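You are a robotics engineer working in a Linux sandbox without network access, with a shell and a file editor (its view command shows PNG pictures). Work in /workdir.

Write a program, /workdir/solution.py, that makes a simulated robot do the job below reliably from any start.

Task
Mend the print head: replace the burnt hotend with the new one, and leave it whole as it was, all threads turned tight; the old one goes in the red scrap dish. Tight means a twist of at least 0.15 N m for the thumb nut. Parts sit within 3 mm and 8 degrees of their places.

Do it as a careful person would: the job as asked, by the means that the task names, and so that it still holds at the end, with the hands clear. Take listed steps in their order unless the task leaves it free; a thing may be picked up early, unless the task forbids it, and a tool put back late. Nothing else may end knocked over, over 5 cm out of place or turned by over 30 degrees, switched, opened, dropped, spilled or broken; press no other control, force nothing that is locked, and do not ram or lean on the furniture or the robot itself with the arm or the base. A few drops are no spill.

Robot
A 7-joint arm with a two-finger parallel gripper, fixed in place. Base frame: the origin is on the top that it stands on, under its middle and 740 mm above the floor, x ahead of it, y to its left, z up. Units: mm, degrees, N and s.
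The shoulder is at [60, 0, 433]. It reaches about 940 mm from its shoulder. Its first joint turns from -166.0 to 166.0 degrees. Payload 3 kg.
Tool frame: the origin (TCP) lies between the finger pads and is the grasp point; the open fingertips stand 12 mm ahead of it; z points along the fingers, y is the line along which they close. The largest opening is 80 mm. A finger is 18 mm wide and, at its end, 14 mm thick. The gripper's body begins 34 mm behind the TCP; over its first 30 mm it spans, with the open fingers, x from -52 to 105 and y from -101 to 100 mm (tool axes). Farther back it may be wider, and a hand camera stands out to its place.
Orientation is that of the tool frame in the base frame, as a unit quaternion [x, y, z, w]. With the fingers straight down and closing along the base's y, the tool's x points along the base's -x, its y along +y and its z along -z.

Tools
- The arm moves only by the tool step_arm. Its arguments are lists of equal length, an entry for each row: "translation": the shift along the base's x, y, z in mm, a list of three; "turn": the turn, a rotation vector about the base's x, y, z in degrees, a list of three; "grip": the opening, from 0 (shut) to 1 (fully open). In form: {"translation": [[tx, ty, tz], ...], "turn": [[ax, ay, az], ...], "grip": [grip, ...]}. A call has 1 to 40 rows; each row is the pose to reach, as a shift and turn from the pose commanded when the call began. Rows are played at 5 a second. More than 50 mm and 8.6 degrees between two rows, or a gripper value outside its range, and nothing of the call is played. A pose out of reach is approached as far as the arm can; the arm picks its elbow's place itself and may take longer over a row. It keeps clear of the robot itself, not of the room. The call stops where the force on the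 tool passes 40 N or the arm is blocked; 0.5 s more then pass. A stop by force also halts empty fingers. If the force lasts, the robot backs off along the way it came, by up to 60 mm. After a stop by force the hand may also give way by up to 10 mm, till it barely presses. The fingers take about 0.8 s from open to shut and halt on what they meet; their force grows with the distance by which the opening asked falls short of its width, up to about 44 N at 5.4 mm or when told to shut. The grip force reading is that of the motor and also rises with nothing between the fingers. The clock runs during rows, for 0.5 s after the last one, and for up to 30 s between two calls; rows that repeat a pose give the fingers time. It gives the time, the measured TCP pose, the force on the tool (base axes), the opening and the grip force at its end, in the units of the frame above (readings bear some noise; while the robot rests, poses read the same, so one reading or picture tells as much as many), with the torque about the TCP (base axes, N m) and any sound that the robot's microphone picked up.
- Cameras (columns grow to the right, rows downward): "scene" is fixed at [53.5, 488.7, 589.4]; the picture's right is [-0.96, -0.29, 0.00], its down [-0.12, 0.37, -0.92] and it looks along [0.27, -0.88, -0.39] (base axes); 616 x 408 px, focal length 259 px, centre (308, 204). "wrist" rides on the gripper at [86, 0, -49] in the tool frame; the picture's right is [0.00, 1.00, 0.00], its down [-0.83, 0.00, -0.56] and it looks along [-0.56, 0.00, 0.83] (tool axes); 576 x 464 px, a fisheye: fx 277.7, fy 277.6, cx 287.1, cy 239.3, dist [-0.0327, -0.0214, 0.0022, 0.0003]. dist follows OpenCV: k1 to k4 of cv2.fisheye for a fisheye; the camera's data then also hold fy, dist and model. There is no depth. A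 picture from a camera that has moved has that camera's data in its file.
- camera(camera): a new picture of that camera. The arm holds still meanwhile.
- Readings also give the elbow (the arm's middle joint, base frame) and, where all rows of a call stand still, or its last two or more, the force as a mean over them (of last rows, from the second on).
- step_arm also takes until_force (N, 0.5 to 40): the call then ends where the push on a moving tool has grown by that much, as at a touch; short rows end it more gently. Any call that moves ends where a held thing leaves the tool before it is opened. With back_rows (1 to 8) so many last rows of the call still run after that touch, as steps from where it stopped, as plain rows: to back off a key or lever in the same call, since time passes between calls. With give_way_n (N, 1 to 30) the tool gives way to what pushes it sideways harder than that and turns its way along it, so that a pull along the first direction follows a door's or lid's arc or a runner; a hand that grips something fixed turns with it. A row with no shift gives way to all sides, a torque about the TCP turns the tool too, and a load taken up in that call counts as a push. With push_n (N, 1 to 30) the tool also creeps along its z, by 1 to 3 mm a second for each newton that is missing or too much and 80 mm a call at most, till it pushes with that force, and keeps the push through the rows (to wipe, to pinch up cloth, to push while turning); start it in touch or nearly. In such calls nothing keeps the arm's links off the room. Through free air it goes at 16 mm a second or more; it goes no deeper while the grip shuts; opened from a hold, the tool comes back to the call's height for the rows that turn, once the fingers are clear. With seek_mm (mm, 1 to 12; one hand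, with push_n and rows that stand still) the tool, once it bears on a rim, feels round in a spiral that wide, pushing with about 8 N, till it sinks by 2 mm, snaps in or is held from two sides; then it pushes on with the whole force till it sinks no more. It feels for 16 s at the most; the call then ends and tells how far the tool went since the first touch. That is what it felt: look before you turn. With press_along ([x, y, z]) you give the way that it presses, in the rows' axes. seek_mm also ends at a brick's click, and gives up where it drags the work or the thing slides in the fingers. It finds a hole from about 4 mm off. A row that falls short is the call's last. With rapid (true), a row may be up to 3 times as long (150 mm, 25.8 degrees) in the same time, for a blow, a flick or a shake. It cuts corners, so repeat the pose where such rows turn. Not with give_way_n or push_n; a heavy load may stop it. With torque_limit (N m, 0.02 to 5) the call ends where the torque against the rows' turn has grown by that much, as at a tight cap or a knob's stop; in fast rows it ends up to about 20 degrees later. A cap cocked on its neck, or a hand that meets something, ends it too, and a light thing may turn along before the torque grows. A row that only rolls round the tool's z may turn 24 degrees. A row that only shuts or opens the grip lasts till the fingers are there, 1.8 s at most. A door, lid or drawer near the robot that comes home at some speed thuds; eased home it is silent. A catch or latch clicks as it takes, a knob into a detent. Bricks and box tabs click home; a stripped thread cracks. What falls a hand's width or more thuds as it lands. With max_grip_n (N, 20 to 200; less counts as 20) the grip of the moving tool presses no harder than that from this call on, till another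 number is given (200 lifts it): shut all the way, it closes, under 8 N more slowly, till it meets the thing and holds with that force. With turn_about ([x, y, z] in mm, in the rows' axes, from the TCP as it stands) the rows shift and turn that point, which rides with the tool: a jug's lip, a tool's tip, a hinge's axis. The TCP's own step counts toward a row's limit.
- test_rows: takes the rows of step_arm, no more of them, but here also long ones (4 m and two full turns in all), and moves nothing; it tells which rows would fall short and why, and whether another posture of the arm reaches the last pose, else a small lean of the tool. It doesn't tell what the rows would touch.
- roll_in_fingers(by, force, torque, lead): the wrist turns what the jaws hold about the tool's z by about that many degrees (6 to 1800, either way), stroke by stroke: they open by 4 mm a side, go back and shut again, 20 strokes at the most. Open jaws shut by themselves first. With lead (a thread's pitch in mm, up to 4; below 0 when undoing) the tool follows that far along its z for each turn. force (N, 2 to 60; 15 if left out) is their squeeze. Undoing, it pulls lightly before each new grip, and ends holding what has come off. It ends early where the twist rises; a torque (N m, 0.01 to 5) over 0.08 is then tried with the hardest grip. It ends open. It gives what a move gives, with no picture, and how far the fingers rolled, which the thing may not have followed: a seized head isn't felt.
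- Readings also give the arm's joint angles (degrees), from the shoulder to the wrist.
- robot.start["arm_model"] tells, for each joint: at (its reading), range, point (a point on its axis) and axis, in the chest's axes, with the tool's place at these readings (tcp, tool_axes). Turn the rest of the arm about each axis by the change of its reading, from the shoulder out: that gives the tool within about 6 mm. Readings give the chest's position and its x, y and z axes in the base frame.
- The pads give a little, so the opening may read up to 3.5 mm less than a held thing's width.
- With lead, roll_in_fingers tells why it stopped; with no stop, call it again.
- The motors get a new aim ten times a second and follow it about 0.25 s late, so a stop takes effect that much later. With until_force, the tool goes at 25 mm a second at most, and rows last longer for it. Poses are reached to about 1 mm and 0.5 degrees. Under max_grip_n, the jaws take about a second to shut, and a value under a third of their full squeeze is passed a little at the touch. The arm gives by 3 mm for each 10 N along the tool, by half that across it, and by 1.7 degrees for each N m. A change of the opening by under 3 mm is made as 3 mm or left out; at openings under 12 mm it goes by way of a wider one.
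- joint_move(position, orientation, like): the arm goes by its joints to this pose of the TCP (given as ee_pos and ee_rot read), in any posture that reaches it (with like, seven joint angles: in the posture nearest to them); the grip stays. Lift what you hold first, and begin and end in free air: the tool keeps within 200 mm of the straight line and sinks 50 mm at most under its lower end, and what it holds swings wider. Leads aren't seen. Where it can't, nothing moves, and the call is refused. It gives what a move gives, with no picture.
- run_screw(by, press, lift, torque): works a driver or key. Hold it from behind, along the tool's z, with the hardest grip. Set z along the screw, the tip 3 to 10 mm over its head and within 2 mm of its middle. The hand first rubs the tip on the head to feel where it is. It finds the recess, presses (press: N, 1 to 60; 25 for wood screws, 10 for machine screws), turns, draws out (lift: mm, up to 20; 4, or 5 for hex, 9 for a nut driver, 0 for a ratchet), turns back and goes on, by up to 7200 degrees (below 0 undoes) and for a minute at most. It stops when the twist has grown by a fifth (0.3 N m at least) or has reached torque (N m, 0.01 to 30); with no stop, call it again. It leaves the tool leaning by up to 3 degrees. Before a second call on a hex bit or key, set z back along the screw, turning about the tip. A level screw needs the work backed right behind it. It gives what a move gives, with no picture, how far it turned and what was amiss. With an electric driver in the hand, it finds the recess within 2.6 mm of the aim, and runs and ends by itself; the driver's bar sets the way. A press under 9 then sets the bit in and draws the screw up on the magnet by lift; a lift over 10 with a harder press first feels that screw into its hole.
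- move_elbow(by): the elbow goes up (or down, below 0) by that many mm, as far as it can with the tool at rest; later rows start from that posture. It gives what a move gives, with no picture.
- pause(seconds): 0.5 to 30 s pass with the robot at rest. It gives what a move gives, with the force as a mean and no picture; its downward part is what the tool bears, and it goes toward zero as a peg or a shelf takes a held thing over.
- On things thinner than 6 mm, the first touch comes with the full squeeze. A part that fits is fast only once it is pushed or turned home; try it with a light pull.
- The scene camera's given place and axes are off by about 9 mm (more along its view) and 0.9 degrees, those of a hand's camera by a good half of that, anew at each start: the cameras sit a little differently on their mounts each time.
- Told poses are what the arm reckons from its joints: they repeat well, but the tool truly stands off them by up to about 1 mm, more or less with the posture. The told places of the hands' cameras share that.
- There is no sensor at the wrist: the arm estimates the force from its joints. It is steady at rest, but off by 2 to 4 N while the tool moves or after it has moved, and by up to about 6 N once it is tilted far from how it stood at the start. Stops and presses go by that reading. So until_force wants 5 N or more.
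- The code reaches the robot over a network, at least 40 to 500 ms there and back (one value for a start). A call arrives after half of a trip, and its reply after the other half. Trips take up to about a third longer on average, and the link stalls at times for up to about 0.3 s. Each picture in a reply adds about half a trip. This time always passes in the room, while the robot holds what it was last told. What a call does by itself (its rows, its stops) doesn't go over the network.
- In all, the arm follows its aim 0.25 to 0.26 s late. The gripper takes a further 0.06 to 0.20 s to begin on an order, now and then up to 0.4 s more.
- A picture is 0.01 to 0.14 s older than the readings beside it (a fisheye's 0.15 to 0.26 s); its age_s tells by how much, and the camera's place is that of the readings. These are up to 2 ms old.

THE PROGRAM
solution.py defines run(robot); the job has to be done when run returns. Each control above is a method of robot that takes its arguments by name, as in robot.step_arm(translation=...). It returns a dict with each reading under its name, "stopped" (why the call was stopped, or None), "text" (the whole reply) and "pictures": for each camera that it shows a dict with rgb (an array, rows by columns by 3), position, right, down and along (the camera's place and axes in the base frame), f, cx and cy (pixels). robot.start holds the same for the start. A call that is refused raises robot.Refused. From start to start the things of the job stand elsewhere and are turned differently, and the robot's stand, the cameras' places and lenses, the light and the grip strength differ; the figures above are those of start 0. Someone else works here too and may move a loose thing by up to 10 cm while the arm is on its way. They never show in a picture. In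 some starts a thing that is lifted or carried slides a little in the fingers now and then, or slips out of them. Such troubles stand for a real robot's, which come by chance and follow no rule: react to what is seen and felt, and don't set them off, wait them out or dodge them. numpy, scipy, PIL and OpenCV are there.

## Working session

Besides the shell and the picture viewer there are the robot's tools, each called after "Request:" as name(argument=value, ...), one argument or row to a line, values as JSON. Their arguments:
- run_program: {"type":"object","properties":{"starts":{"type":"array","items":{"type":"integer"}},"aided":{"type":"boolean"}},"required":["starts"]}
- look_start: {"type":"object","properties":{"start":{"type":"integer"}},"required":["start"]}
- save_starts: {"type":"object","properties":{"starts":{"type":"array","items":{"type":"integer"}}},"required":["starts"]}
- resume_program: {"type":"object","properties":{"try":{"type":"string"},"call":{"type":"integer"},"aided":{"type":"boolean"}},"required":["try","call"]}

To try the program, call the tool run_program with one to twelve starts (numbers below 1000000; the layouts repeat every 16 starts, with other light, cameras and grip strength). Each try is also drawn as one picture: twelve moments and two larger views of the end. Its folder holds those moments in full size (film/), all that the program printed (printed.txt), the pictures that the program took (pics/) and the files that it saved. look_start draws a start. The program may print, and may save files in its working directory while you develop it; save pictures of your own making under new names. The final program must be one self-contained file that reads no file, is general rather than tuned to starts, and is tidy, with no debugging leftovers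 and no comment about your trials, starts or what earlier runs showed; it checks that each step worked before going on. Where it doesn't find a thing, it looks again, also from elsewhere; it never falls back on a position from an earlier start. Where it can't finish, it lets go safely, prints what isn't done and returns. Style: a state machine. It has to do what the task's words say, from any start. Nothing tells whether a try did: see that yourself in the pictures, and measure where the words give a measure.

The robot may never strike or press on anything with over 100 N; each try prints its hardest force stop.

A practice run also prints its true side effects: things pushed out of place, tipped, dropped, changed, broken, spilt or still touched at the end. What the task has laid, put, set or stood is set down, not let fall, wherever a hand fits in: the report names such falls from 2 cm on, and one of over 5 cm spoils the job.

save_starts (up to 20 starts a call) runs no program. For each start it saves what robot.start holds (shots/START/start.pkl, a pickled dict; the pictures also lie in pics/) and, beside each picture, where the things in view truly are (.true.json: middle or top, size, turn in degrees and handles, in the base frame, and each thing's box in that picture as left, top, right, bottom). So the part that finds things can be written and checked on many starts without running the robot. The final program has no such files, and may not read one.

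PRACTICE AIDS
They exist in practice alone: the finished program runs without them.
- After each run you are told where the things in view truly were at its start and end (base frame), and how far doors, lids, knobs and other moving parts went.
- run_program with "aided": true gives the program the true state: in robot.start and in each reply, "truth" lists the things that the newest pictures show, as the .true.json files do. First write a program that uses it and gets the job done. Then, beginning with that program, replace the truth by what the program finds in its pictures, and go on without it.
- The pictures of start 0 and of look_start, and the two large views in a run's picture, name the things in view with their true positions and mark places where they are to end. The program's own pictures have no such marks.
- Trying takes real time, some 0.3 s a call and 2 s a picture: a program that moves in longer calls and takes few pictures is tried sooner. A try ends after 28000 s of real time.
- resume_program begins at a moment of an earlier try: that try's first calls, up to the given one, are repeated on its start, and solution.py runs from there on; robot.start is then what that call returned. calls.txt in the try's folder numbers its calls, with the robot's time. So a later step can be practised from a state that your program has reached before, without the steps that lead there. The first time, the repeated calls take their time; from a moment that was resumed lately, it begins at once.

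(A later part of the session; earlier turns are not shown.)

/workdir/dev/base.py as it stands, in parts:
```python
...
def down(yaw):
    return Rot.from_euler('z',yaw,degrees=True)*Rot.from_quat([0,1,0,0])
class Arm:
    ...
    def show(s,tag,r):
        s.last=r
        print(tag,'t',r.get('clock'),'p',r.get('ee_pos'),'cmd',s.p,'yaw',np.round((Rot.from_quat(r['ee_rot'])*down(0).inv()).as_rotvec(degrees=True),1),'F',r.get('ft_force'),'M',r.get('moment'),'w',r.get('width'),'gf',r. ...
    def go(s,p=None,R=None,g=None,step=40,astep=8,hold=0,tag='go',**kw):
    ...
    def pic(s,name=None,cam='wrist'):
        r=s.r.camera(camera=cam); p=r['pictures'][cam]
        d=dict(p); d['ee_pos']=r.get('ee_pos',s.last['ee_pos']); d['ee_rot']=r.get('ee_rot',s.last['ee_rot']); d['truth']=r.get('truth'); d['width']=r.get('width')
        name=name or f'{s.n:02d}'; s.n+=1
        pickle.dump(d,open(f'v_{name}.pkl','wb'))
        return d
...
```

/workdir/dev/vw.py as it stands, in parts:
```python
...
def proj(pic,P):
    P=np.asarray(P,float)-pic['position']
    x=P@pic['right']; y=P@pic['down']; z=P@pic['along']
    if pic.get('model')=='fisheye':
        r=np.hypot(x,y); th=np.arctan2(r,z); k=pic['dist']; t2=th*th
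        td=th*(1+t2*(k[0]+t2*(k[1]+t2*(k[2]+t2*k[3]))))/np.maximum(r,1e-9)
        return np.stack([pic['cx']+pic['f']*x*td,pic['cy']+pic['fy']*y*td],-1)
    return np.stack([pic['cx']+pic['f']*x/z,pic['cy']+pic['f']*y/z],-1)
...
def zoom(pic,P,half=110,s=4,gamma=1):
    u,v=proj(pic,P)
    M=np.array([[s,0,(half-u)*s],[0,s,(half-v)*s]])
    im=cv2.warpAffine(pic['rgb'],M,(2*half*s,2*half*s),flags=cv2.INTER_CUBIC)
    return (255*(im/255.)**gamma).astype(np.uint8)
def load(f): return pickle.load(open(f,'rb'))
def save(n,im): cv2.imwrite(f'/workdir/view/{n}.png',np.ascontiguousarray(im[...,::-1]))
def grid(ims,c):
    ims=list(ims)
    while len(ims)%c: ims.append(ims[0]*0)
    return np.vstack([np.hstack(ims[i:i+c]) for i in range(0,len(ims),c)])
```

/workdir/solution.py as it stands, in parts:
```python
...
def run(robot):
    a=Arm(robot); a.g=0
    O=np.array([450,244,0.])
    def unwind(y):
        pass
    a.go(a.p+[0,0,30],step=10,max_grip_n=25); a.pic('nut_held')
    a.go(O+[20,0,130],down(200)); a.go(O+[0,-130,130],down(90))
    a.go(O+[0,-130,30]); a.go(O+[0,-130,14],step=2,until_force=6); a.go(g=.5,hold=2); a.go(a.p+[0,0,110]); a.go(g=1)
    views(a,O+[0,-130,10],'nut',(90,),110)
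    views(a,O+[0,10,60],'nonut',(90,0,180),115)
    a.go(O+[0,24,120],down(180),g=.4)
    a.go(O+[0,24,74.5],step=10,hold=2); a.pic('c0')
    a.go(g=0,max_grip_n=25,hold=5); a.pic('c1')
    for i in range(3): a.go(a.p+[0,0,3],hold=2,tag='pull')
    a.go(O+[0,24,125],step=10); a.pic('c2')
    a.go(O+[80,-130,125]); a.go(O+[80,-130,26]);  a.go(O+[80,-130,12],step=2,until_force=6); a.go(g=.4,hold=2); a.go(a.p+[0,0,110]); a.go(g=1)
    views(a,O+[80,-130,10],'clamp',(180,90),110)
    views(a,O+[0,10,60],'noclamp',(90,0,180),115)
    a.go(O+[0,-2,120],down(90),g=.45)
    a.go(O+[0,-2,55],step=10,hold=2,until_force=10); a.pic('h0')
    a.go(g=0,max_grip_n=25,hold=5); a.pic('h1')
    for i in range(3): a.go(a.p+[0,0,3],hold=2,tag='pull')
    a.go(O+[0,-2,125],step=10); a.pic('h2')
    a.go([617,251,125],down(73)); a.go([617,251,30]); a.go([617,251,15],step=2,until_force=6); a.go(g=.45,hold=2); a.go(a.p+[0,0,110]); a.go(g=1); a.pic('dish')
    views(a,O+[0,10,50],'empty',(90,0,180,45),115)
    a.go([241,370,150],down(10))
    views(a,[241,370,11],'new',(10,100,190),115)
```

View /workdir/view/a.png

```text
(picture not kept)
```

View /workdir/view/b.png

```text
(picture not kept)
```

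```bash
cd /workdir/dev; python3 -c "
from vw import *
d='../runs/007_start14/'
ims=[zoom(load(d+f'v_new_{n}.pkl'),[241,370,11],85,3,.7) for n in (10,100,190)]
ims+=[zoom(load(d+f'v_clamp_{n}.pkl'),[530,114,9],85,3,.7) for n in (180,90)]
ims+=[zoom(load(d+f'v_nut_90.pkl'),[450,116,10],51,5,.7)]
save('a',grid(ims,3))
"
```

```text
(no output)
```

View /workdir/view/a.png

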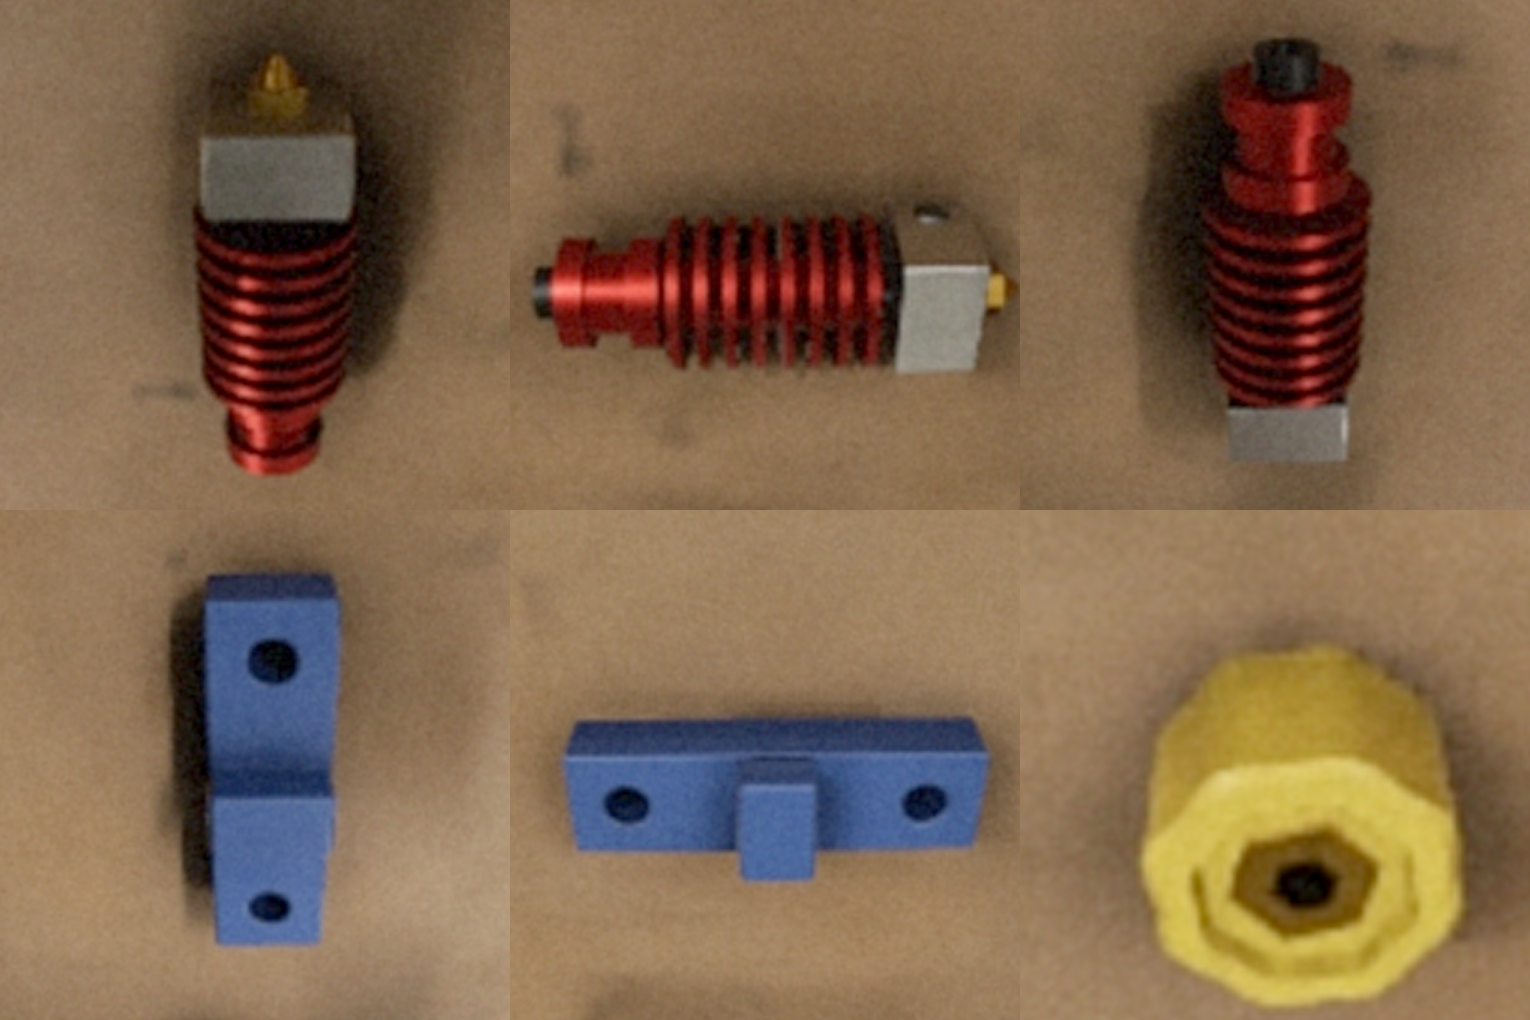

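```bash
cd /workdir/dev; cat > cal0.py <<'E'
from vw import *
from scipy.optimize import least_squares
from scipy.spatial.transform import Rotation as Rot
np.set_printoptions(precision=2,suppress=True,linewidth=180)
d='../runs/007_start14/'
O=np.array([450,244,0.])
V={n:load(d+f'v_empty_{n}.pkl') for n in (0,90,180)}
# picks in the 3x zoomed grid
pk={0:{'L--':(398,1377),'L-+':(532,1380),'L+-':(390,1490),'L++':(521,1490),'R--':(383,1637),'R-+':(496,1636),'R+-':(380,1708),'R++':(485,1707),'bed--':(99,1455),'bed-+':(350,1453),'bed+-':(110,1528),'bed++':(350,1529),'scr':(78,1476),'pl+-':(76,1668)},
 90:{'R+-':(714,1628),'R--':(833,1628),'R++':(722,1703),'R-+':(836,1703),'L+-':(993,1628),'L--':(1113,1626),'L++':(990,1700),'L-+':(1105,1698),'bed+-':(856,1270),'bed--':(966,1269),'bed++':(864,1518),'bed-+':(961,1518),'scr':(909,1226),'pl++':(692,1735),'pl-+':(1132,1731)},
 180:{'R++':(1302,1377),'R+-':(1437,1375),'R-+':(1312,1486),'R--':(1445,1485),'L++':(1336,1634),'L+-':(1449,1633),'L-+':(1344,1709),'L--':(1451,1708),'bed++':(1480,1446),'bed+-':(1730,1446),'bed-+':(1479,1524),'bed--':(1721,1522),'scr':(1749,1470),'pl--':(1758,1662)}}
obs=[]
for i,n in enumerate((0,90,180)):
    c=proj(V[n],[450,250,50])
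    for k,(u,v) in pk[n].items(): obs.append((n,k,c+(np.array([u-600*i,v-1200])/3-100)))
def fix(p,x):
    q=dict(p); R=Rot.from_quat(p['ee_rot']); dR=Rot.from_rotvec(R.apply(x[3:6]),degrees=True)
    q['position']=p['position']+R.apply(x[:3])
    for k in('right','down','along'): q[k]=dR.apply(p[k])
    return q
def pts(x):
    a,b,y0,y1,bw,b0,b1,bz,sy,sz,pw,p0,p1,ox,oy=x[6:]
    P={}
    for s,(lo,hi) in (('L',(-b,-a)),('R',(a,b))):
        for sx,X in(('-',lo),('+',hi)):
            for sy_,Y in(('-',y0),('+',y1)): P[s+sx+sy_]=[X,Y,58]
    for sx,g in(('-',-1),('+',1)):
        for sy_,Y,Y2 in(('-',b0,p0),('+',b1,p1)): P['bed'+sx+sy_]=[g*bw,Y,bz]; P['pl'+sx+sy_]=[g*pw,Y2,34]
    P['scr']=[0,sy,sz]
    return {k:np.array(v)+O+[ox,oy,0] for k,v in P.items()}
def res(x):
    P=pts(x); W={n:fix(V[n],x) for n in V}
    return np.r_[np.concatenate([proj(W[n],P[k])-u for n,k,u in obs]),(x[8]+x[9]-48)*5,(x[6]+x[7]-40)*5,x[3:6]/.5*.3]
if __name__=='__main__':
    x0=np.r_[np.zeros(6),12,28,16,32,7,-27,10,39,-32,36,45,-42,78,0,0]
    r=least_squares(res,x0); print(r.x, r.fun.std())
    np.save('cam14.npy',r.x[:6])
    for n in V:
        R=Rot.from_quat(V[n]['ee_rot']); print(R.inv().apply(V[n]['position']-V[n]['ee_pos']),R.inv().apply(V[n]['along']),R.inv().apply(V[n]['right']))
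E
python3 cal0.py
```

```text
[  4.69  -2.35   1.93  -0.2   -0.23   0.19  11.99  27.99  16.07  31.93   7.04 -27.11  11.31  38.71 -32.29  34.02  44.63 -42.53  67.36   0.44  -0.34] 0.9031511484850187
[ 86.19   0.43 -48.58] [-0.56  0.    0.83] [ 0.  1. -0.]
[ 85.91  -0.02 -48.94] [-0.56  0.    0.83] [ 0.  1. -0.]
[ 85.7   -0.34 -48.63] [-0.56 -0.    0.83] [-0.  1.  0.]
```

```bash
cd /workdir/dev; cat > geo.py <<'E'
import numpy as np, cv2
from scipy.spatial.transform import Rotation as Rot

def loft(lower, upper, smooth=False):
    """Convex solid between two polygons: its face planes and its edges."""
    lower, upper = np.array(lower, float), np.array(upper, float)
    n = len(lower)
    middle = np.vstack([lower, upper]).mean(0)
    def plane(a, b, c):
        normal = np.cross(b - a, c - a); normal /= np.linalg.norm(normal)
        normal *= np.sign(normal @ (a - middle))
        return np.r_[normal, normal @ a]
    sides = [plane(lower[i], lower[(i + 1) % n], upper[i]) for i in range(n)]
    foot, top = plane(*lower[[0, n//3, 2*n//3]]), plane(*upper[[0, n//3, 2*n//3]])
    edges = []
    for i in range(n):
        j = (i + 1) % n
        edges.append((lower[i], lower[j], sides[i][:3], foot[:3], False))
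        edges.append((upper[i], upper[j], sides[i][:3], top[:3], False))
        edges.append((lower[i], upper[i], sides[i][:3], sides[i - 1][:3], smooth))
    return np.array(sides + [foot, top]), edges

def box(x0,x1,y0,y1,z0,z1):
    c=[(x0,y0),(x1,y0),(x1,y1),(x0,y1)]
    return loft([p+(z0,) for p in c],[p+(z1,) for p in c])
def cyl_z(x,y,r,z0,z1,n=16,smooth=True,ph=0,r1=None):
    a=np.arange(n)*2*np.pi/n+ph; r1=r if r1 is None else r1
    return loft(np.c_[x+r*np.cos(a),y+r*np.sin(a),0*a+z0],np.c_[x+r1*np.cos(a),y+r1*np.sin(a),0*a+z1],smooth)
def cyl_y(r,y0,y1,n=20,z=0):
    a=np.arange(n)*2*np.pi/n
    return loft(np.c_[r*np.cos(a),0*a+y0,z+r*np.sin(a)],np.c_[r*np.cos(a),0*a+y1,z+r*np.sin(a)],True)
def samples(solids,counts=None,step=1.5):
    P=[];T=[];A=[];B=[];S=[];C=[];k=0
    for planes,edges in solids:
        for a,b,n1,n2,sm in edges:
            L=np.linalg.norm(b-a); m=counts[k] if counts else max(1,int(L/step)); C.append(m); k+=1
            for f in (np.arange(m)+.5)/m:
                P.append(a+(b-a)*f);T.append((b-a)/L);A.append(n1);B.append(n2);S.append(sm)
    return [np.array(v) for v in (P,T,A,B,S)],C
def blocked(P,eye,solids):
    D=eye-P; out=np.zeros(len(P),bool)
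    for planes,_ in solids:
        den=D@planes[:,:3].T; num=planes[:,3]-P@planes[:,:3].T
        t=num/np.where(np.abs(den)<1e-9,1e-9,den)
        lo=np.where(den<0,t,0).max(1); hi=np.where(den>=0,t,1).min(1)
        out|=np.maximum(lo,0)<hi
    return out
def visible(smp,eye,solids):
    P,T,A,B,S=smp
    V=eye-P; fa=(A*V).sum(1)>0; fb=(B*V).sum(1)>0
    ok=np.where(S,fa!=fb,fa|fb)
    i=np.flatnonzero(ok)
    out=A[i]+B[i]; out/=np.linalg.norm(out,axis=1)[:,None]
    return i[~blocked(P[i]+.08*out,eye,solids)]
E
cat > shape.py <<'E'
from vw import *
from geo import *
from scipy.optimize import least_squares
import json,os
np.set_printoptions(precision=2,suppress=True,linewidth=180)
O=np.array([450,244,0.])
P0=dict(pw=45,p0=-42.5,p1=67.5,pz=34,pt=3,a=12,b=28,y0=16,y1=32,sr=2.5,sz=74,qr=2.5,qz=65,bw=7,b0=-27,b1=11,bz=39,
 r0=13.5,r1=16.2,ry0=-20,ry1=10,rz=40,s0=15.5,s1=22,sa0=-23.5,sa1=-20.5,sb0=10.5,sb1=13.5,stz=40,w0=21.5,w1=26.5,wx=7,wz=44,wt=53,
 cw=28,cd=8,cz=66,tw=5,td=7,tz=75,hr=3,nr=12,nz0=68,nz1=88,
 dw=20.3,di=17,d0=-20,d1=10,dz=66,dt=63,fw=15,fz=76,hub=4.5,
 kw=10,k0=-28,k1=-16.5,kz=10,f0=-14,fp=4,ft=1.5,fr=11,c0=16.5,c1=20.5,c2=27.5,c3=31,cr=8,nk=6,e1=34,er=4,hx=0,hy=0,hyaw=0,ox=0,oy=0)
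if os.path.exists('shape.json'): P0.update(json.load(open('shape.json')))
def carriage(q):
    S=[box(-q['pw'],q['pw'],q['p0'],q['p1'],q['pz']-q['pt'],q['pz']),box(-q['bw'],q['bw'],q['b0'],q['b1'],q['pz'],q['bz']),box(-q['a'],q['a'],q['w0'],q['w1'],q['pz'],q['wz']),
       cyl_z(20,24,q['sr'],58,q['sz'],12),cyl_z(-20,24,q['qr'],58,q['qz'],12)]
    for g in(-1,1):
        S+=[box(g*q['a'],g*q['b'],q['y0'],q['y1'],q['pz'],58),box(g*q['r0'],g*q['r1'],q['ry0'],q['ry1'],q['pz'],q['rz']),
            box(g*q['s0'],g*q['s1'],q['sa0'],q['sa1'],q['pz'],q['stz']),box(g*q['s0'],g*q['s1'],q['sb0'],q['sb1'],q['pz'],q['stz']),box(g*q['wx'],g*q['a'],q['w0'],q['w1'],q['wz'],q['wt'])]
    return S
def clamp(q): return [box(-q['cw'],q['cw'],24-q['cd'],24+q['cd'],58.2,q['cz']),box(-q['tw'],q['tw'],24-q['td'],24+q['td'],q['cz'],q['tz'])]+[cyl_z(g*20,24,q['hr'],q['cz']-.02,q['cz']+.01,12) for g in(-1,1)]
def nut(q): return [cyl_z(20,24,q['nr'],q['nz0'],q['nz1'],24)]
def duct(q): return [box(g*q['di'],g*q['dw'],q['d0'],q['d1'],34,q['dt']) for g in(-1,1)]+[box(-q['dw'],q['dw'],q['d0'],q['d1'],q['dt'],q['dz']),box(-q['fw'],q['fw'],-5-q['fw'],-5+q['fw'],q['dz'],q['fz']),cyl_z(0,-5,q['hub'],q['fz'],q['fz']+.02,12)]
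def hotend(q):
    return [box(-q['kw'],q['kw'],q['k0'],q['k1'],50-q['kz'],50+q['kz'])]+[cyl_y(q['fr'],q['f0']+i*q['fp'],q['f0']+i*q['fp']+q['ft'],z=50) for i in range(8)]+[cyl_y(5,q['k1'],q['c0'],z=50),
      cyl_y(q['cr'],q['c0'],q['c1'],z=50),cyl_y(q['nk'],q['c1'],q['c2'],z=50),cyl_y(q['cr'],q['c2'],q['c3'],z=50),cyl_y(q['er'],q['c3'],q['e1'],z=50)]
def fix(p,x,t=0):
    q=dict(p); R=Rot.from_quat(p['ee_rot']); dR=Rot.from_rotvec(R.apply(x[3:6]),degrees=True)
    q['position']=p['position']+R.apply(x[:3])+t
    for k in('right','down','along'): q[k]=dR.apply(p[k])
    return q
def measure(pic,P,T,R):
    u=proj(pic,P); t=proj(pic,P+.1*T)-u; L=np.linalg.norm(t,axis=1); t/=L[:,None]; n=np.c_[-t[:,1],t[:,0]]
    s=np.arange(-R-1,R+1.01,.25)
    im=pic['f32']; prof=0
    for k in(-1,0,1):
        m=(u[:,None]+n[:,None]*s[None,:,None]+k*t[:,None]).astype(np.float32)
        prof=prof+cv2.remap(im,m[...,0],m[...,1],cv2.INTER_CUBIC)/3
    g=np.linalg.norm(prof[:,4:]-prof[:,:-4],axis=2); s=s[2:-2]
    pk=(g[:,1:-1]>=g[:,:-2])&(g[:,1:-1]>g[:,2:]); sc=np.where(pk,g[:,1:-1]*np.exp(-.5*(s[1:-1]/(R*.6))**2),0)
    j=sc.argmax(1)+1; i=np.arange(len(j)); a,b,c=g[i,j-1],g[i,j],g[i,j+1]
    off=s[j]+.25*.5*(a-c)/np.minimum(a-2*b+c,-1e-6)
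    ok=(sc.max(1)>0)&(b>9)&(L>.08)
    return u+n*off[:,None],n,ok*np.minimum(1,b/30)
def fit(views,free,cam,q,Rs=(4,3,2,1.5,1.5),freecam=True):
    nv=len(views); tv=np.zeros((nv,3))
    def build(q,f): 
        return sum((g(q) for g in f),[])
    def world(P,q,v):
        if 'pose' in v:
            R=Rot.from_euler('z',v['pose'][2]+q['hyaw'],degrees=True); return R.apply(P-[0,0,39])+[v['pose'][0]+q['hx'],v['pose'][1]+q['hy'],0]
        return P+O+[q['ox'],q['oy'],0]
    for R in Rs:
        M=[]; counts={}
        for v,t in zip(views,tv):
            sol=build(q,v['m']); smp,C=samples(sol); counts[v['m']]=C; pic=fix(v['pic'],cam,t)
            o=world(np.zeros((1,3)),q,v)[0]; A=world(np.eye(3),q,v)-o
            i=visible(smp,A@(pic['position']-o),sol)
            u,n,w=measure(pic,world(smp[0][i],q,v),smp[1][i]@A,R); M.append((i,u,n,w))
        q0=dict(q)
        def unpack(x):
            q=dict(q0); q.update(zip(free,x[:len(free)])); return q,x[len(free):len(free)+6],x[len(free)+6:].reshape(nv,3)
        cache={}
        def res(x):
            q,c,tv=unpack(x); key=tuple(x[:len(free)])
            if key not in cache: cache[key]={m:samples(build(q,m),C)[0][0] for m,C in counts.items()}
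            S=cache[key]
            return np.concatenate([((proj(fix(v['pic'],c,t),world(S[v['m']][i],q,v))-u)*n).sum(1)*w for v,t,(i,u,n,w) in zip(views,tv,M)]+[(tv.ravel())*2,(c-cam)*(0.01 if freecam else 300),(x[:len(free)]-[P0[k] for k in free])*.3])
        x=np.r_[[q[k] for k in free],cam,tv.ravel()]
        r0=res(x); J=np.array([(res(x+1e-3*e)-r0)/1e-3 for e in np.eye(len(x))]).T; dx=np.zeros(len(x)); npri=nv*3+6+len(free)
        for it in range(10):
            r=r0+J@dx; w=1/(1+(r/(R/4))**2); w[-npri:]=1
            dx=-np.linalg.solve(J.T@(J*w[:,None]),J.T@(w*r0))
        q,cam,tv=unpack(x+dx); print(R,np.median(np.abs(r[r!=0])),cam)
    print({k:round(float(q[k]),2) for k in free}); print(tv.T)
    ims=[]
    for v,t in zip(views,tv):
        sol=build(q,v['m']); smp,C=samples(sol,step=.7); pic=fix(v['pic'],cam,t)
        o=world(np.zeros((1,3)),q,v)[0]; A=world(np.eye(3),q,v)-o
        i=visible(smp,A@(pic['position']-o),sol); c=world(np.array([[0,4,50.]]),q,v)[0]
        im=zoom(pic,c,90,4,.7); uv=(proj(pic,world(smp[0][i],q,v))-proj(pic,c)+90)*4
        for a,b in uv: cv2.circle(im,(int(round(a)),int(round(b))),0,(0,255,0),-1)
        ims.append(im)
    return q,cam,ims
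def view(f,m,**k):
    p=load(f); p['f32']=cv2.GaussianBlur(p['rgb'].astype(np.float32),(0,0),.5); return dict(pic=p,m=m,**k)
E
cat > s1.py <<'E'
from shape import *
d='../runs/007_start14/'
V=[view(d+f'v_empty_{n}.pkl',(carriage,)) for n in(0,90,180,45)]
cam=np.load('cam14.npy'); q=dict(P0); q.update(ox=.4,oy=-.3)
free='pw p0 p1 a b y0 y1 sz qz bw b0 b1 bz r0 r1 ry0 ry1 rz s0 s1 sa0 sa1 sb0 sb1 stz w0 w1 wx wz wt ox oy'.split()
q,cam,ims=fit(V,free,cam,q); save('a',grid(ims,2)); json.dump({k:float(v) for k,v in q.items()},open('shape.json','w')); np.save('cam14b.npy',cam)
E
time python3 s1.py
```

```text
4 0.30637905359816964 [ 1.97 -3.11  2.72 -0.64  0.47  0.08]
3 0.285527703312906 [ 1.28 -3.03  3.52 -0.63  0.54  0.08]
2 0.26298309217050864 [ 1.03 -3.03  3.79 -0.64  0.58  0.08]
1.5 0.24484677128983937 [ 0.9  -3.01  3.94 -0.63  0.59  0.09]
1.5 0.24002046766992283 [ 0.9  -3.    3.94 -0.63  0.59  0.09]
{'pw': 43.8, 'p0': -40.17, 'p1': 66.77, 'a': 11.86, 'b': 26.73, 'y0': 16.27, 'y1': 31.59, 'sz': 72.87, 'qz': 64.44, 'bw': 6.75, 'b0': -25.1, 'b1': 11.45, 'bz': 39.89, 'r0': 12.78, 'r1': 15.87, 'ry0': -19.38, 'ry1': 11.63, 'rz': 39.91, 's0': 15.71, 's1': 21.3, 'sa0': -22.81, 'sa1': -18.93, 'sb0': 10.89, 'sb1': 15.04, 'stz': 39.99, 'w0': 20.25, 'w1': 25.28, 'wx': 6.01, 'wz': 45.06, 'wt': 55.49, 'ox': 0.32, 'oy': -0.83}
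[[-0.01 -0.17  0.14  0.04]
 [-0.12  0.13  0.02 -0.01]
 [ 0.08 -0.15  0.19 -0.13]]
real	0m3.595s
user	0m3.646s
sys	0m0.267s
```

View /workdir/view/a.png

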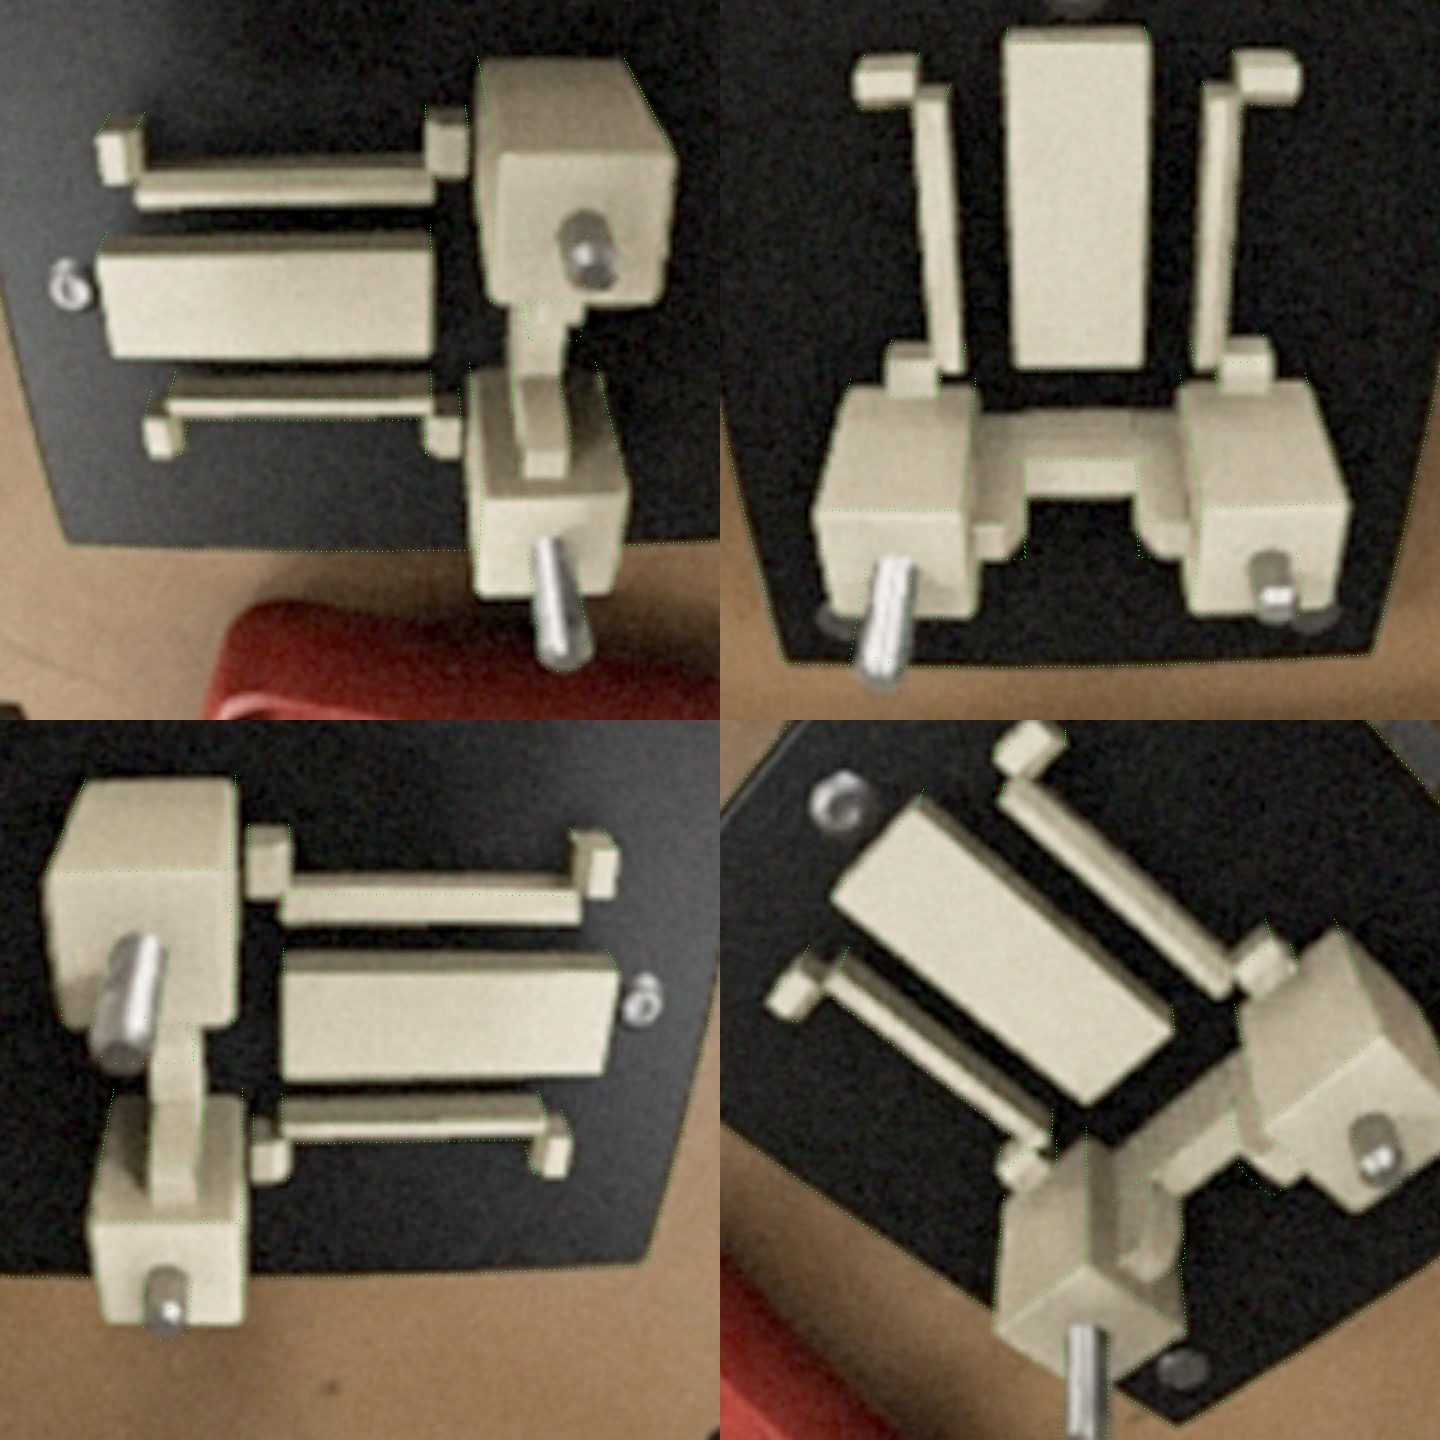

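```bash
cd /workdir/dev; tail -2 ../runs/007_start14/calls.txt; cat > e5.py <<'E'
def run(robot):
    a=Arm(robot)
    O=np.array([450,244,0.])
    a.go(a.p+[0,0,60]); a.go(O+[0,0,150],down(90))
    r=robot.camera(camera='wrist'); print(r['text']); print(r.keys())
    for i,(p,y) in enumerate([((0,10,90),90),((0,-10,140),90),((0,-40,200),90),((40,60,120),90),((-40,60,120),90),((0,0,200),0),((30,10,90),0),((-30,10,90),180),((30,0,200),180)]):
        a.go([a.p[0],a.p[1],max(a.p[2],120)]); a.go(O+p[:2]+(max(p[2],120),) if 0 else O+[p[0],p[1],max(p[2],120)],down(y)); a.go(O+p,hold=2); a.pic(f'k{i}')
    a.go(O+[0,0,120],down(90))
    rng=np.random.default_rng(0); out=[]
    for i in range(14):
        T=O+[0,0,100]+rng.normal(0,1,3)*[3,3,1]
        a.go(T+[0,0,10]); r=a.go(T,step=2.5); row=[np.array(r['ee_pos'])-T]
        for k in range(3):
            r=robot.pause(seconds=.5); row.append(np.array(r['ee_pos'])-T)
        out.append(np.concatenate(row))
    print(np.array(out))
    out=[]
    for i in range(14):
        T=O+[0,0,100]+rng.normal(0,1,3)*[3,3,1]
        r=a.go(T,hold=4); row=[np.array(r['ee_pos'])-T]
        for k in range(4):
            r=a.go(a.p+.5*(T-r['ee_pos']),hold=1); row.append(np.array(r['ee_pos'])-T)
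        out.append(np.concatenate(row))
    print(np.array(out))
E
sed -i 's/^        print(tag,/        if not getattr(s,"quiet",0): print(tag,/' base.py; sed -i 's/    a=Arm(robot)$/    a=Arm(robot); a.quiet=1/' e5.py
cat base.py e5.py > ../solution.py
```

```text
173 441.1 s camera
174 442.1 s step_arm
```

Request:
resume_program(
  try="runs/007_start14",
  call=174,
  aided=true,
)

```text
start 14: the program ran to its end; ended at 667 s after 180 calls; force stops 0; side effects: none; picture: runs/008_start14/film.png
truly, at the start (base frame, mm): new hotend middle [241.0, 370.0, 11.0], turned -80.0 degrees; hotend clamp middle [450.0, 268.0, 67.0], turned 0.0 degrees; thumb nut middle [470.0, 268.0, 78.0], turned 0.0 degrees; fan duct middle [450.0, 239.0, 55.0], turned 0.0 degrees; burnt hotend middle [450.0, 244.0, 50.0], turned 0.0 degrees; red scrap dish inside top [617.0, 251.0, 4.0], turned -17.0 degrees; leaflet middle [514.0, 559.0, 133.0], turned 7.0 degrees; red scrap dish middle [617.0, 251.0, 14.0], turned -17.0 degrees
truly, at the end (base frame, mm): new hotend middle [241.0, 370.0, 11.0], turned -80.0 degrees; hotend clamp middle [530.0, 115.0, 9.0], turned 0.0 degrees; thumb nut middle [450.0, 116.0, 10.0], turned -15.0 degrees; fan duct middle [380.0, 114.0, 21.0], turned 0.0 degrees; burnt hotend middle [618.0, 253.0, 15.0], turned -17.0 degrees; red scrap dish inside top [617.0, 252.0, 4.0], turned -17.0 degrees; red scrap dish middle [617.0, 252.0, 14.0], turned -17.0 degrees; leaflet middle [514.0, 559.0, 133.0], turned 7.0 degrees; stepper motor middle [830.0, 107.0, 31.0], turned -10.0 degrees
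taken
dict_keys(['stopped', 'text', 'taken', 'truth', 'pictures'])
[[ 0.82 -0.1   0.16  0.82 -0.2   0.26  0.82 -0.2   0.26  0.82 -0.2   0.26]
 [ 0.09 -0.19 -0.06  0.09 -0.09  0.14  0.09 -0.09  0.14  0.09 -0.09  0.14]
 [ 0.59 -0.54 -0.2   0.59 -0.54 -0.1   0.59 -0.54 -0.1   0.59 -0.54 -0.1 ]
 [ 0.5  -0.83 -0.04  0.5  -0.73  0.16  0.5  -0.73  0.16  0.5  -0.73  0.16]
 [ 0.18 -0.44 -0.55  0.28 -0.44 -0.35  0.28 -0.44 -0.35  0.28 -0.44 -0.35]
 [ 0.3  -0.67 -0.58  0.3  -0.47 -0.38  0.3  -0.47 -0.38  0.3  -0.47 -0.38]
 [ 0.57  0.07  0.13  0.57 -0.03  0.23  0.57 -0.03  0.23  0.57 -0.03  0.23]
 [ 0.4   0.1  -0.25  0.4  -0.1  -0.15  0.4  -0.1  -0.15  0.4  -0.1  -0.15]
 [ 0.59 -0.18 -0.36  0.49 -0.08 -0.26  0.49 -0.08 -0.26  0.49 -0.18 -0.26]
 [-0.13 -0.13 -0.22  0.07 -0.03 -0.02  0.07 -0.03 -0.02  0.07 -0.03 -0.02]
 [-0.07 -0.87 -0.44  0.03 -0.77 -0.14  0.03 -0.77 -0.24  0.03 -0.77 -0.24]
 [ 0.38 -0.54 -0.46  0.28 -0.54 -0.36  0.28 -0.54 -0.36  0.28 -0.54 -0.36]
 [ 0.26 -0.31 -0.38  0.26 -0.31 -0.08  0.26 -0.31 -0.18  0.26 -0.31 -0.18]
 [ 0.22  0.28 -0.31  0.32  0.08 -0.11  0.32  0.08 -0.11  0.32  0.08 -0.11]]
[[ 0.26 -0.64  0.24  0.26 -0.64  0.14 -0.24  0.46  0.24 -0.24  0.46  0.24  0.06 -0.04 -0.26]
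 [ 0.34 -0.67 -0.26  0.34 -0.67 -0.26  0.04  0.43  0.04  0.04  0.33  0.04  0.04  0.33  0.04]
 [ 0.1  -0.35  0.34  0.1  -0.45  0.34 -0.   -0.35 -0.76  0.1  -0.45 -0.06  0.1  -0.45 -0.06]
 [ 0.62 -0.49 -0.16  0.62 -0.49 -0.16 -0.48  0.11  0.04 -0.58  0.11 -0.06  0.12  0.51 -0.26]
 [ 0.37 -0.69 -0.03  0.37  0.21 -0.63  0.37  0.11 -0.63  0.37  0.11 -0.63 -0.63 -0.29  0.77]
 [ 0.51 -0.55 -0.84  0.61 -0.65  0.26  0.11  0.15  0.16  0.11  0.15  0.16 -0.59 -0.15  0.16]
 [ 0.81 -1.09 -0.04  0.21 -0.29 -0.24  0.21 -0.29 -0.24  0.21 -0.29 -0.24  0.21 -0.29 -0.24]
 [-0.01 -1.19 -0.44  0.19 -0.39 -0.44  0.19 -0.39 -0.34 -0.21  0.11 -0.04 -0.11  0.11  0.06]
 [ 0.25 -0.96 -0.73  0.25 -0.86  0.17 -0.25  0.04  0.17 -0.25  0.04  0.27 -0.25  0.04  0.17]
 [ 0.21 -0.56  0.02  0.21 -0.46  0.02  0.21 -0.56  0.02  0.21 -0.56  0.02 -0.59  0.44  0.02]
 [-0.51 -0.75 -0.12  0.49 -0.35 -0.22  0.49 -0.35 -0.22  0.49 -0.35 -0.22  0.09  0.65 -0.32]
 [ 0.46 -0.72 -0.54  0.46 -0.72 -0.54  0.06  0.08  0.66  0.06  0.08  0.66  0.06  0.08 -0.74]
 [ 0.15 -0.21  0.21  0.15 -0.21  0.21  0.15 -0.21  0.21  0.35 -0.21 -0.29  0.05 -0.31 -0.49]
 [ 0.4  -0.57 -0.21  0.4  -0.47 -0.21  0.4  -0.47 -0.21 -0.    0.33 -0.31 -0.    0.63  0.69]]
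```

```bash
cd /workdir/dev; cat > s1.py <<'E'
from shape import *
d='../runs/007_start14/'
V=[view(d+f'v_empty_{n}.pkl',(carriage,)) for n in(0,90,180,45)]+[view(f'../runs/008_start14/v_k{i}.pkl',(carriage,)) for i in range(9)]
cam=np.load('cam14b.npy'); q=dict(P0)
free='pw p0 p1 pz a b y0 y1 sz qz bw b0 b1 bz r0 r1 ry0 ry1 rz s0 s1 sa0 sa1 sb0 sb1 stz w0 w1 wx wz wt ox oy'.split()
q,cam,ims=fit(V,free,cam,q,Rs=(4,3,3,2,2,1.5,1.5,1.5));json.dump({k:float(v) for k,v in q.items()},open('shape.json','w')); np.save('cam14b.npy',cam)
V+=[view(d+f'v_noclamp_{n}.pkl',(carriage,hotend)) for n in(0,90,180)]+[view(d+f'v_nonut_{n}.pkl',(carriage,hotend,clamp)) for n in(0,90,180)]
V+=[view(f'../runs/004_start14/v_h{n}_130.pkl',(carriage,hotend,clamp,nut,duct)) for n in(0,90,-90,45,-45)]
free='cw cd cz tw td tz hr nr nz1 dw di d0 d1 dz dt fw fz hub f0 fp ft fr c0 c1 c2 c3 cr nk ox oy'.split()
q,cam,ims=fit(V,free,cam,q,Rs=(3,2,2,1.5,1.5));json.dump({k:float(v) for k,v in q.items()},open('shape.json','w')); np.save('cam14b.npy',cam)
save('a',grid([ims[i] for i in (13,16,19,20)],2)); 
E
time python3 s1.py
```

```text
4 0.3011727164340481 [ 2.81 -3.09  1.2  -0.62  0.67  0.1 ]
3 0.28022770337695324 [ 3.24 -3.12  0.79 -0.63  0.62  0.11]
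3 0.28250817181767535 [ 3.28 -3.13  0.74 -0.63  0.62  0.1 ]
2 0.26114525374753517 [ 3.24 -3.11  0.87 -0.63  0.61  0.11]
2 0.2609522571955539 [ 3.22 -3.1   0.91 -0.63  0.61  0.11]
1.5 0.24850279899174343 [ 3.21 -3.08  1.   -0.62  0.59  0.12]
1.5 0.24830908014512082 [ 3.22 -3.09  1.02 -0.62  0.58  0.12]
1.5 0.24749206373715812 [ 3.22 -3.09  1.03 -0.62  0.58  0.12]
{'pw': 45.4, 'p0': -42.39, 'p1': 68.33, 'pz': 32.97, 'a': 12.24, 'b': 27.78, 'y0': 16.02, 'y1': 31.83, 'sz': 73.62, 'qz': 64.49, 'bw': 7.0, 'b0': -26.91, 'b1': 11.06, 'bz': 39.05, 'r0': 13.06, 'r1': 16.63, 'ry0': -21.02, 'ry1': 11.34, 'rz': 38.48, 's0': 16.3, 's1': 22.11, 'sa0': -24.51, 'sa1': -20.03, 'sb0': 10.45, 'sb1': 14.7, 'stz': 39.11, 'w0': 20.27, 'w1': 25.39, 'wx': 6.3, 'wz': 44.41, 'wt': 55.08, 'ox': 0.44, 'oy': -0.34}
[[ 0.05 -0.11  0.24  0.08  0.1   0.14 -0.05 -0.22  0.03  0.08 -0.02 -0.07 -0.27]
 [-0.02  0.11  0.04  0.05 -0.34 -0.27  0.2   0.08 -0.07  0.06  0.03 -0.03  0.16]
 [-0.03 -0.23  0.1  -0.18 -0.02  0.26 -0.06 -0.2  -0.03 -0.06 -0.02  0.01  0.47]]
3 0.2993846678027486 [ 3.24 -3.21  1.19 -0.67  0.54  0.09]
2 0.2603896734020062 [ 3.31 -3.18  1.16 -0.66  0.54  0.1 ]
2 0.258857739737107 [ 3.33 -3.17  1.17 -0.66  0.53  0.1 ]
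1.5 0.24768989432677038 [ 3.34 -3.14  1.15 -0.65  0.53  0.11]
1.5 0.24727433144499347 [ 3.34 -3.14  1.15 -0.65  0.53  0.11]
{'cw': 27.79, 'cd': 7.92, 'cz': 68.16, 'tw': 4.59, 'td': 7.82, 'tz': 74.77, 'hr': 3.21, 'nr': 12.32, 'nz1': 87.33, 'dw': 20.38, 'di': 16.81, 'd0': -20.05, 'd1': 10.27, 'dz': 66.77, 'dt': 64.24, 'fw': 15.01, 'fz': 75.91, 'hub': 4.08, 'f0': -13.0, 'fp': 3.7, 'ft': 1.54, 'fr': 11.0, 'c0': 16.12, 'c1': 20.17, 'c2': 25.9, 'c3': 30.25, 'cr': 8.09, 'nk': 6.26, 'ox': 0.42, 'oy': -0.43}
[[ 0.07 -0.12  0.18  0.09  0.09  0.15  0.01 -0.22  0.03  0.03  0.   -0.13 -0.26 -0.03 -0.14 -0.2   0.   -0.21 -0.02  0.04  0.15  0.31  0.39 -0.2 ]
 [-0.13  0.06 -0.04 -0.03 -0.38 -0.35  0.09  0.   -0.16 -0.1  -0.07 -0.12  0.14  0.05  0.02 -0.    0.04  0.18 -0.1   0.02  0.32  0.57  0.05 -0.06]
 [ 0.02 -0.17  0.15 -0.13  0.03  0.27 -0.11 -0.15  0.08 -0.07  0.05  0.07  0.47 -0.06 -0.34  0.05  0.07 -0.09  0.01 -0.16  0.01  0.54 -0.25 -0.26]]
real	0m32.154s
user	0m34.063s
sys	0m0.401s
```

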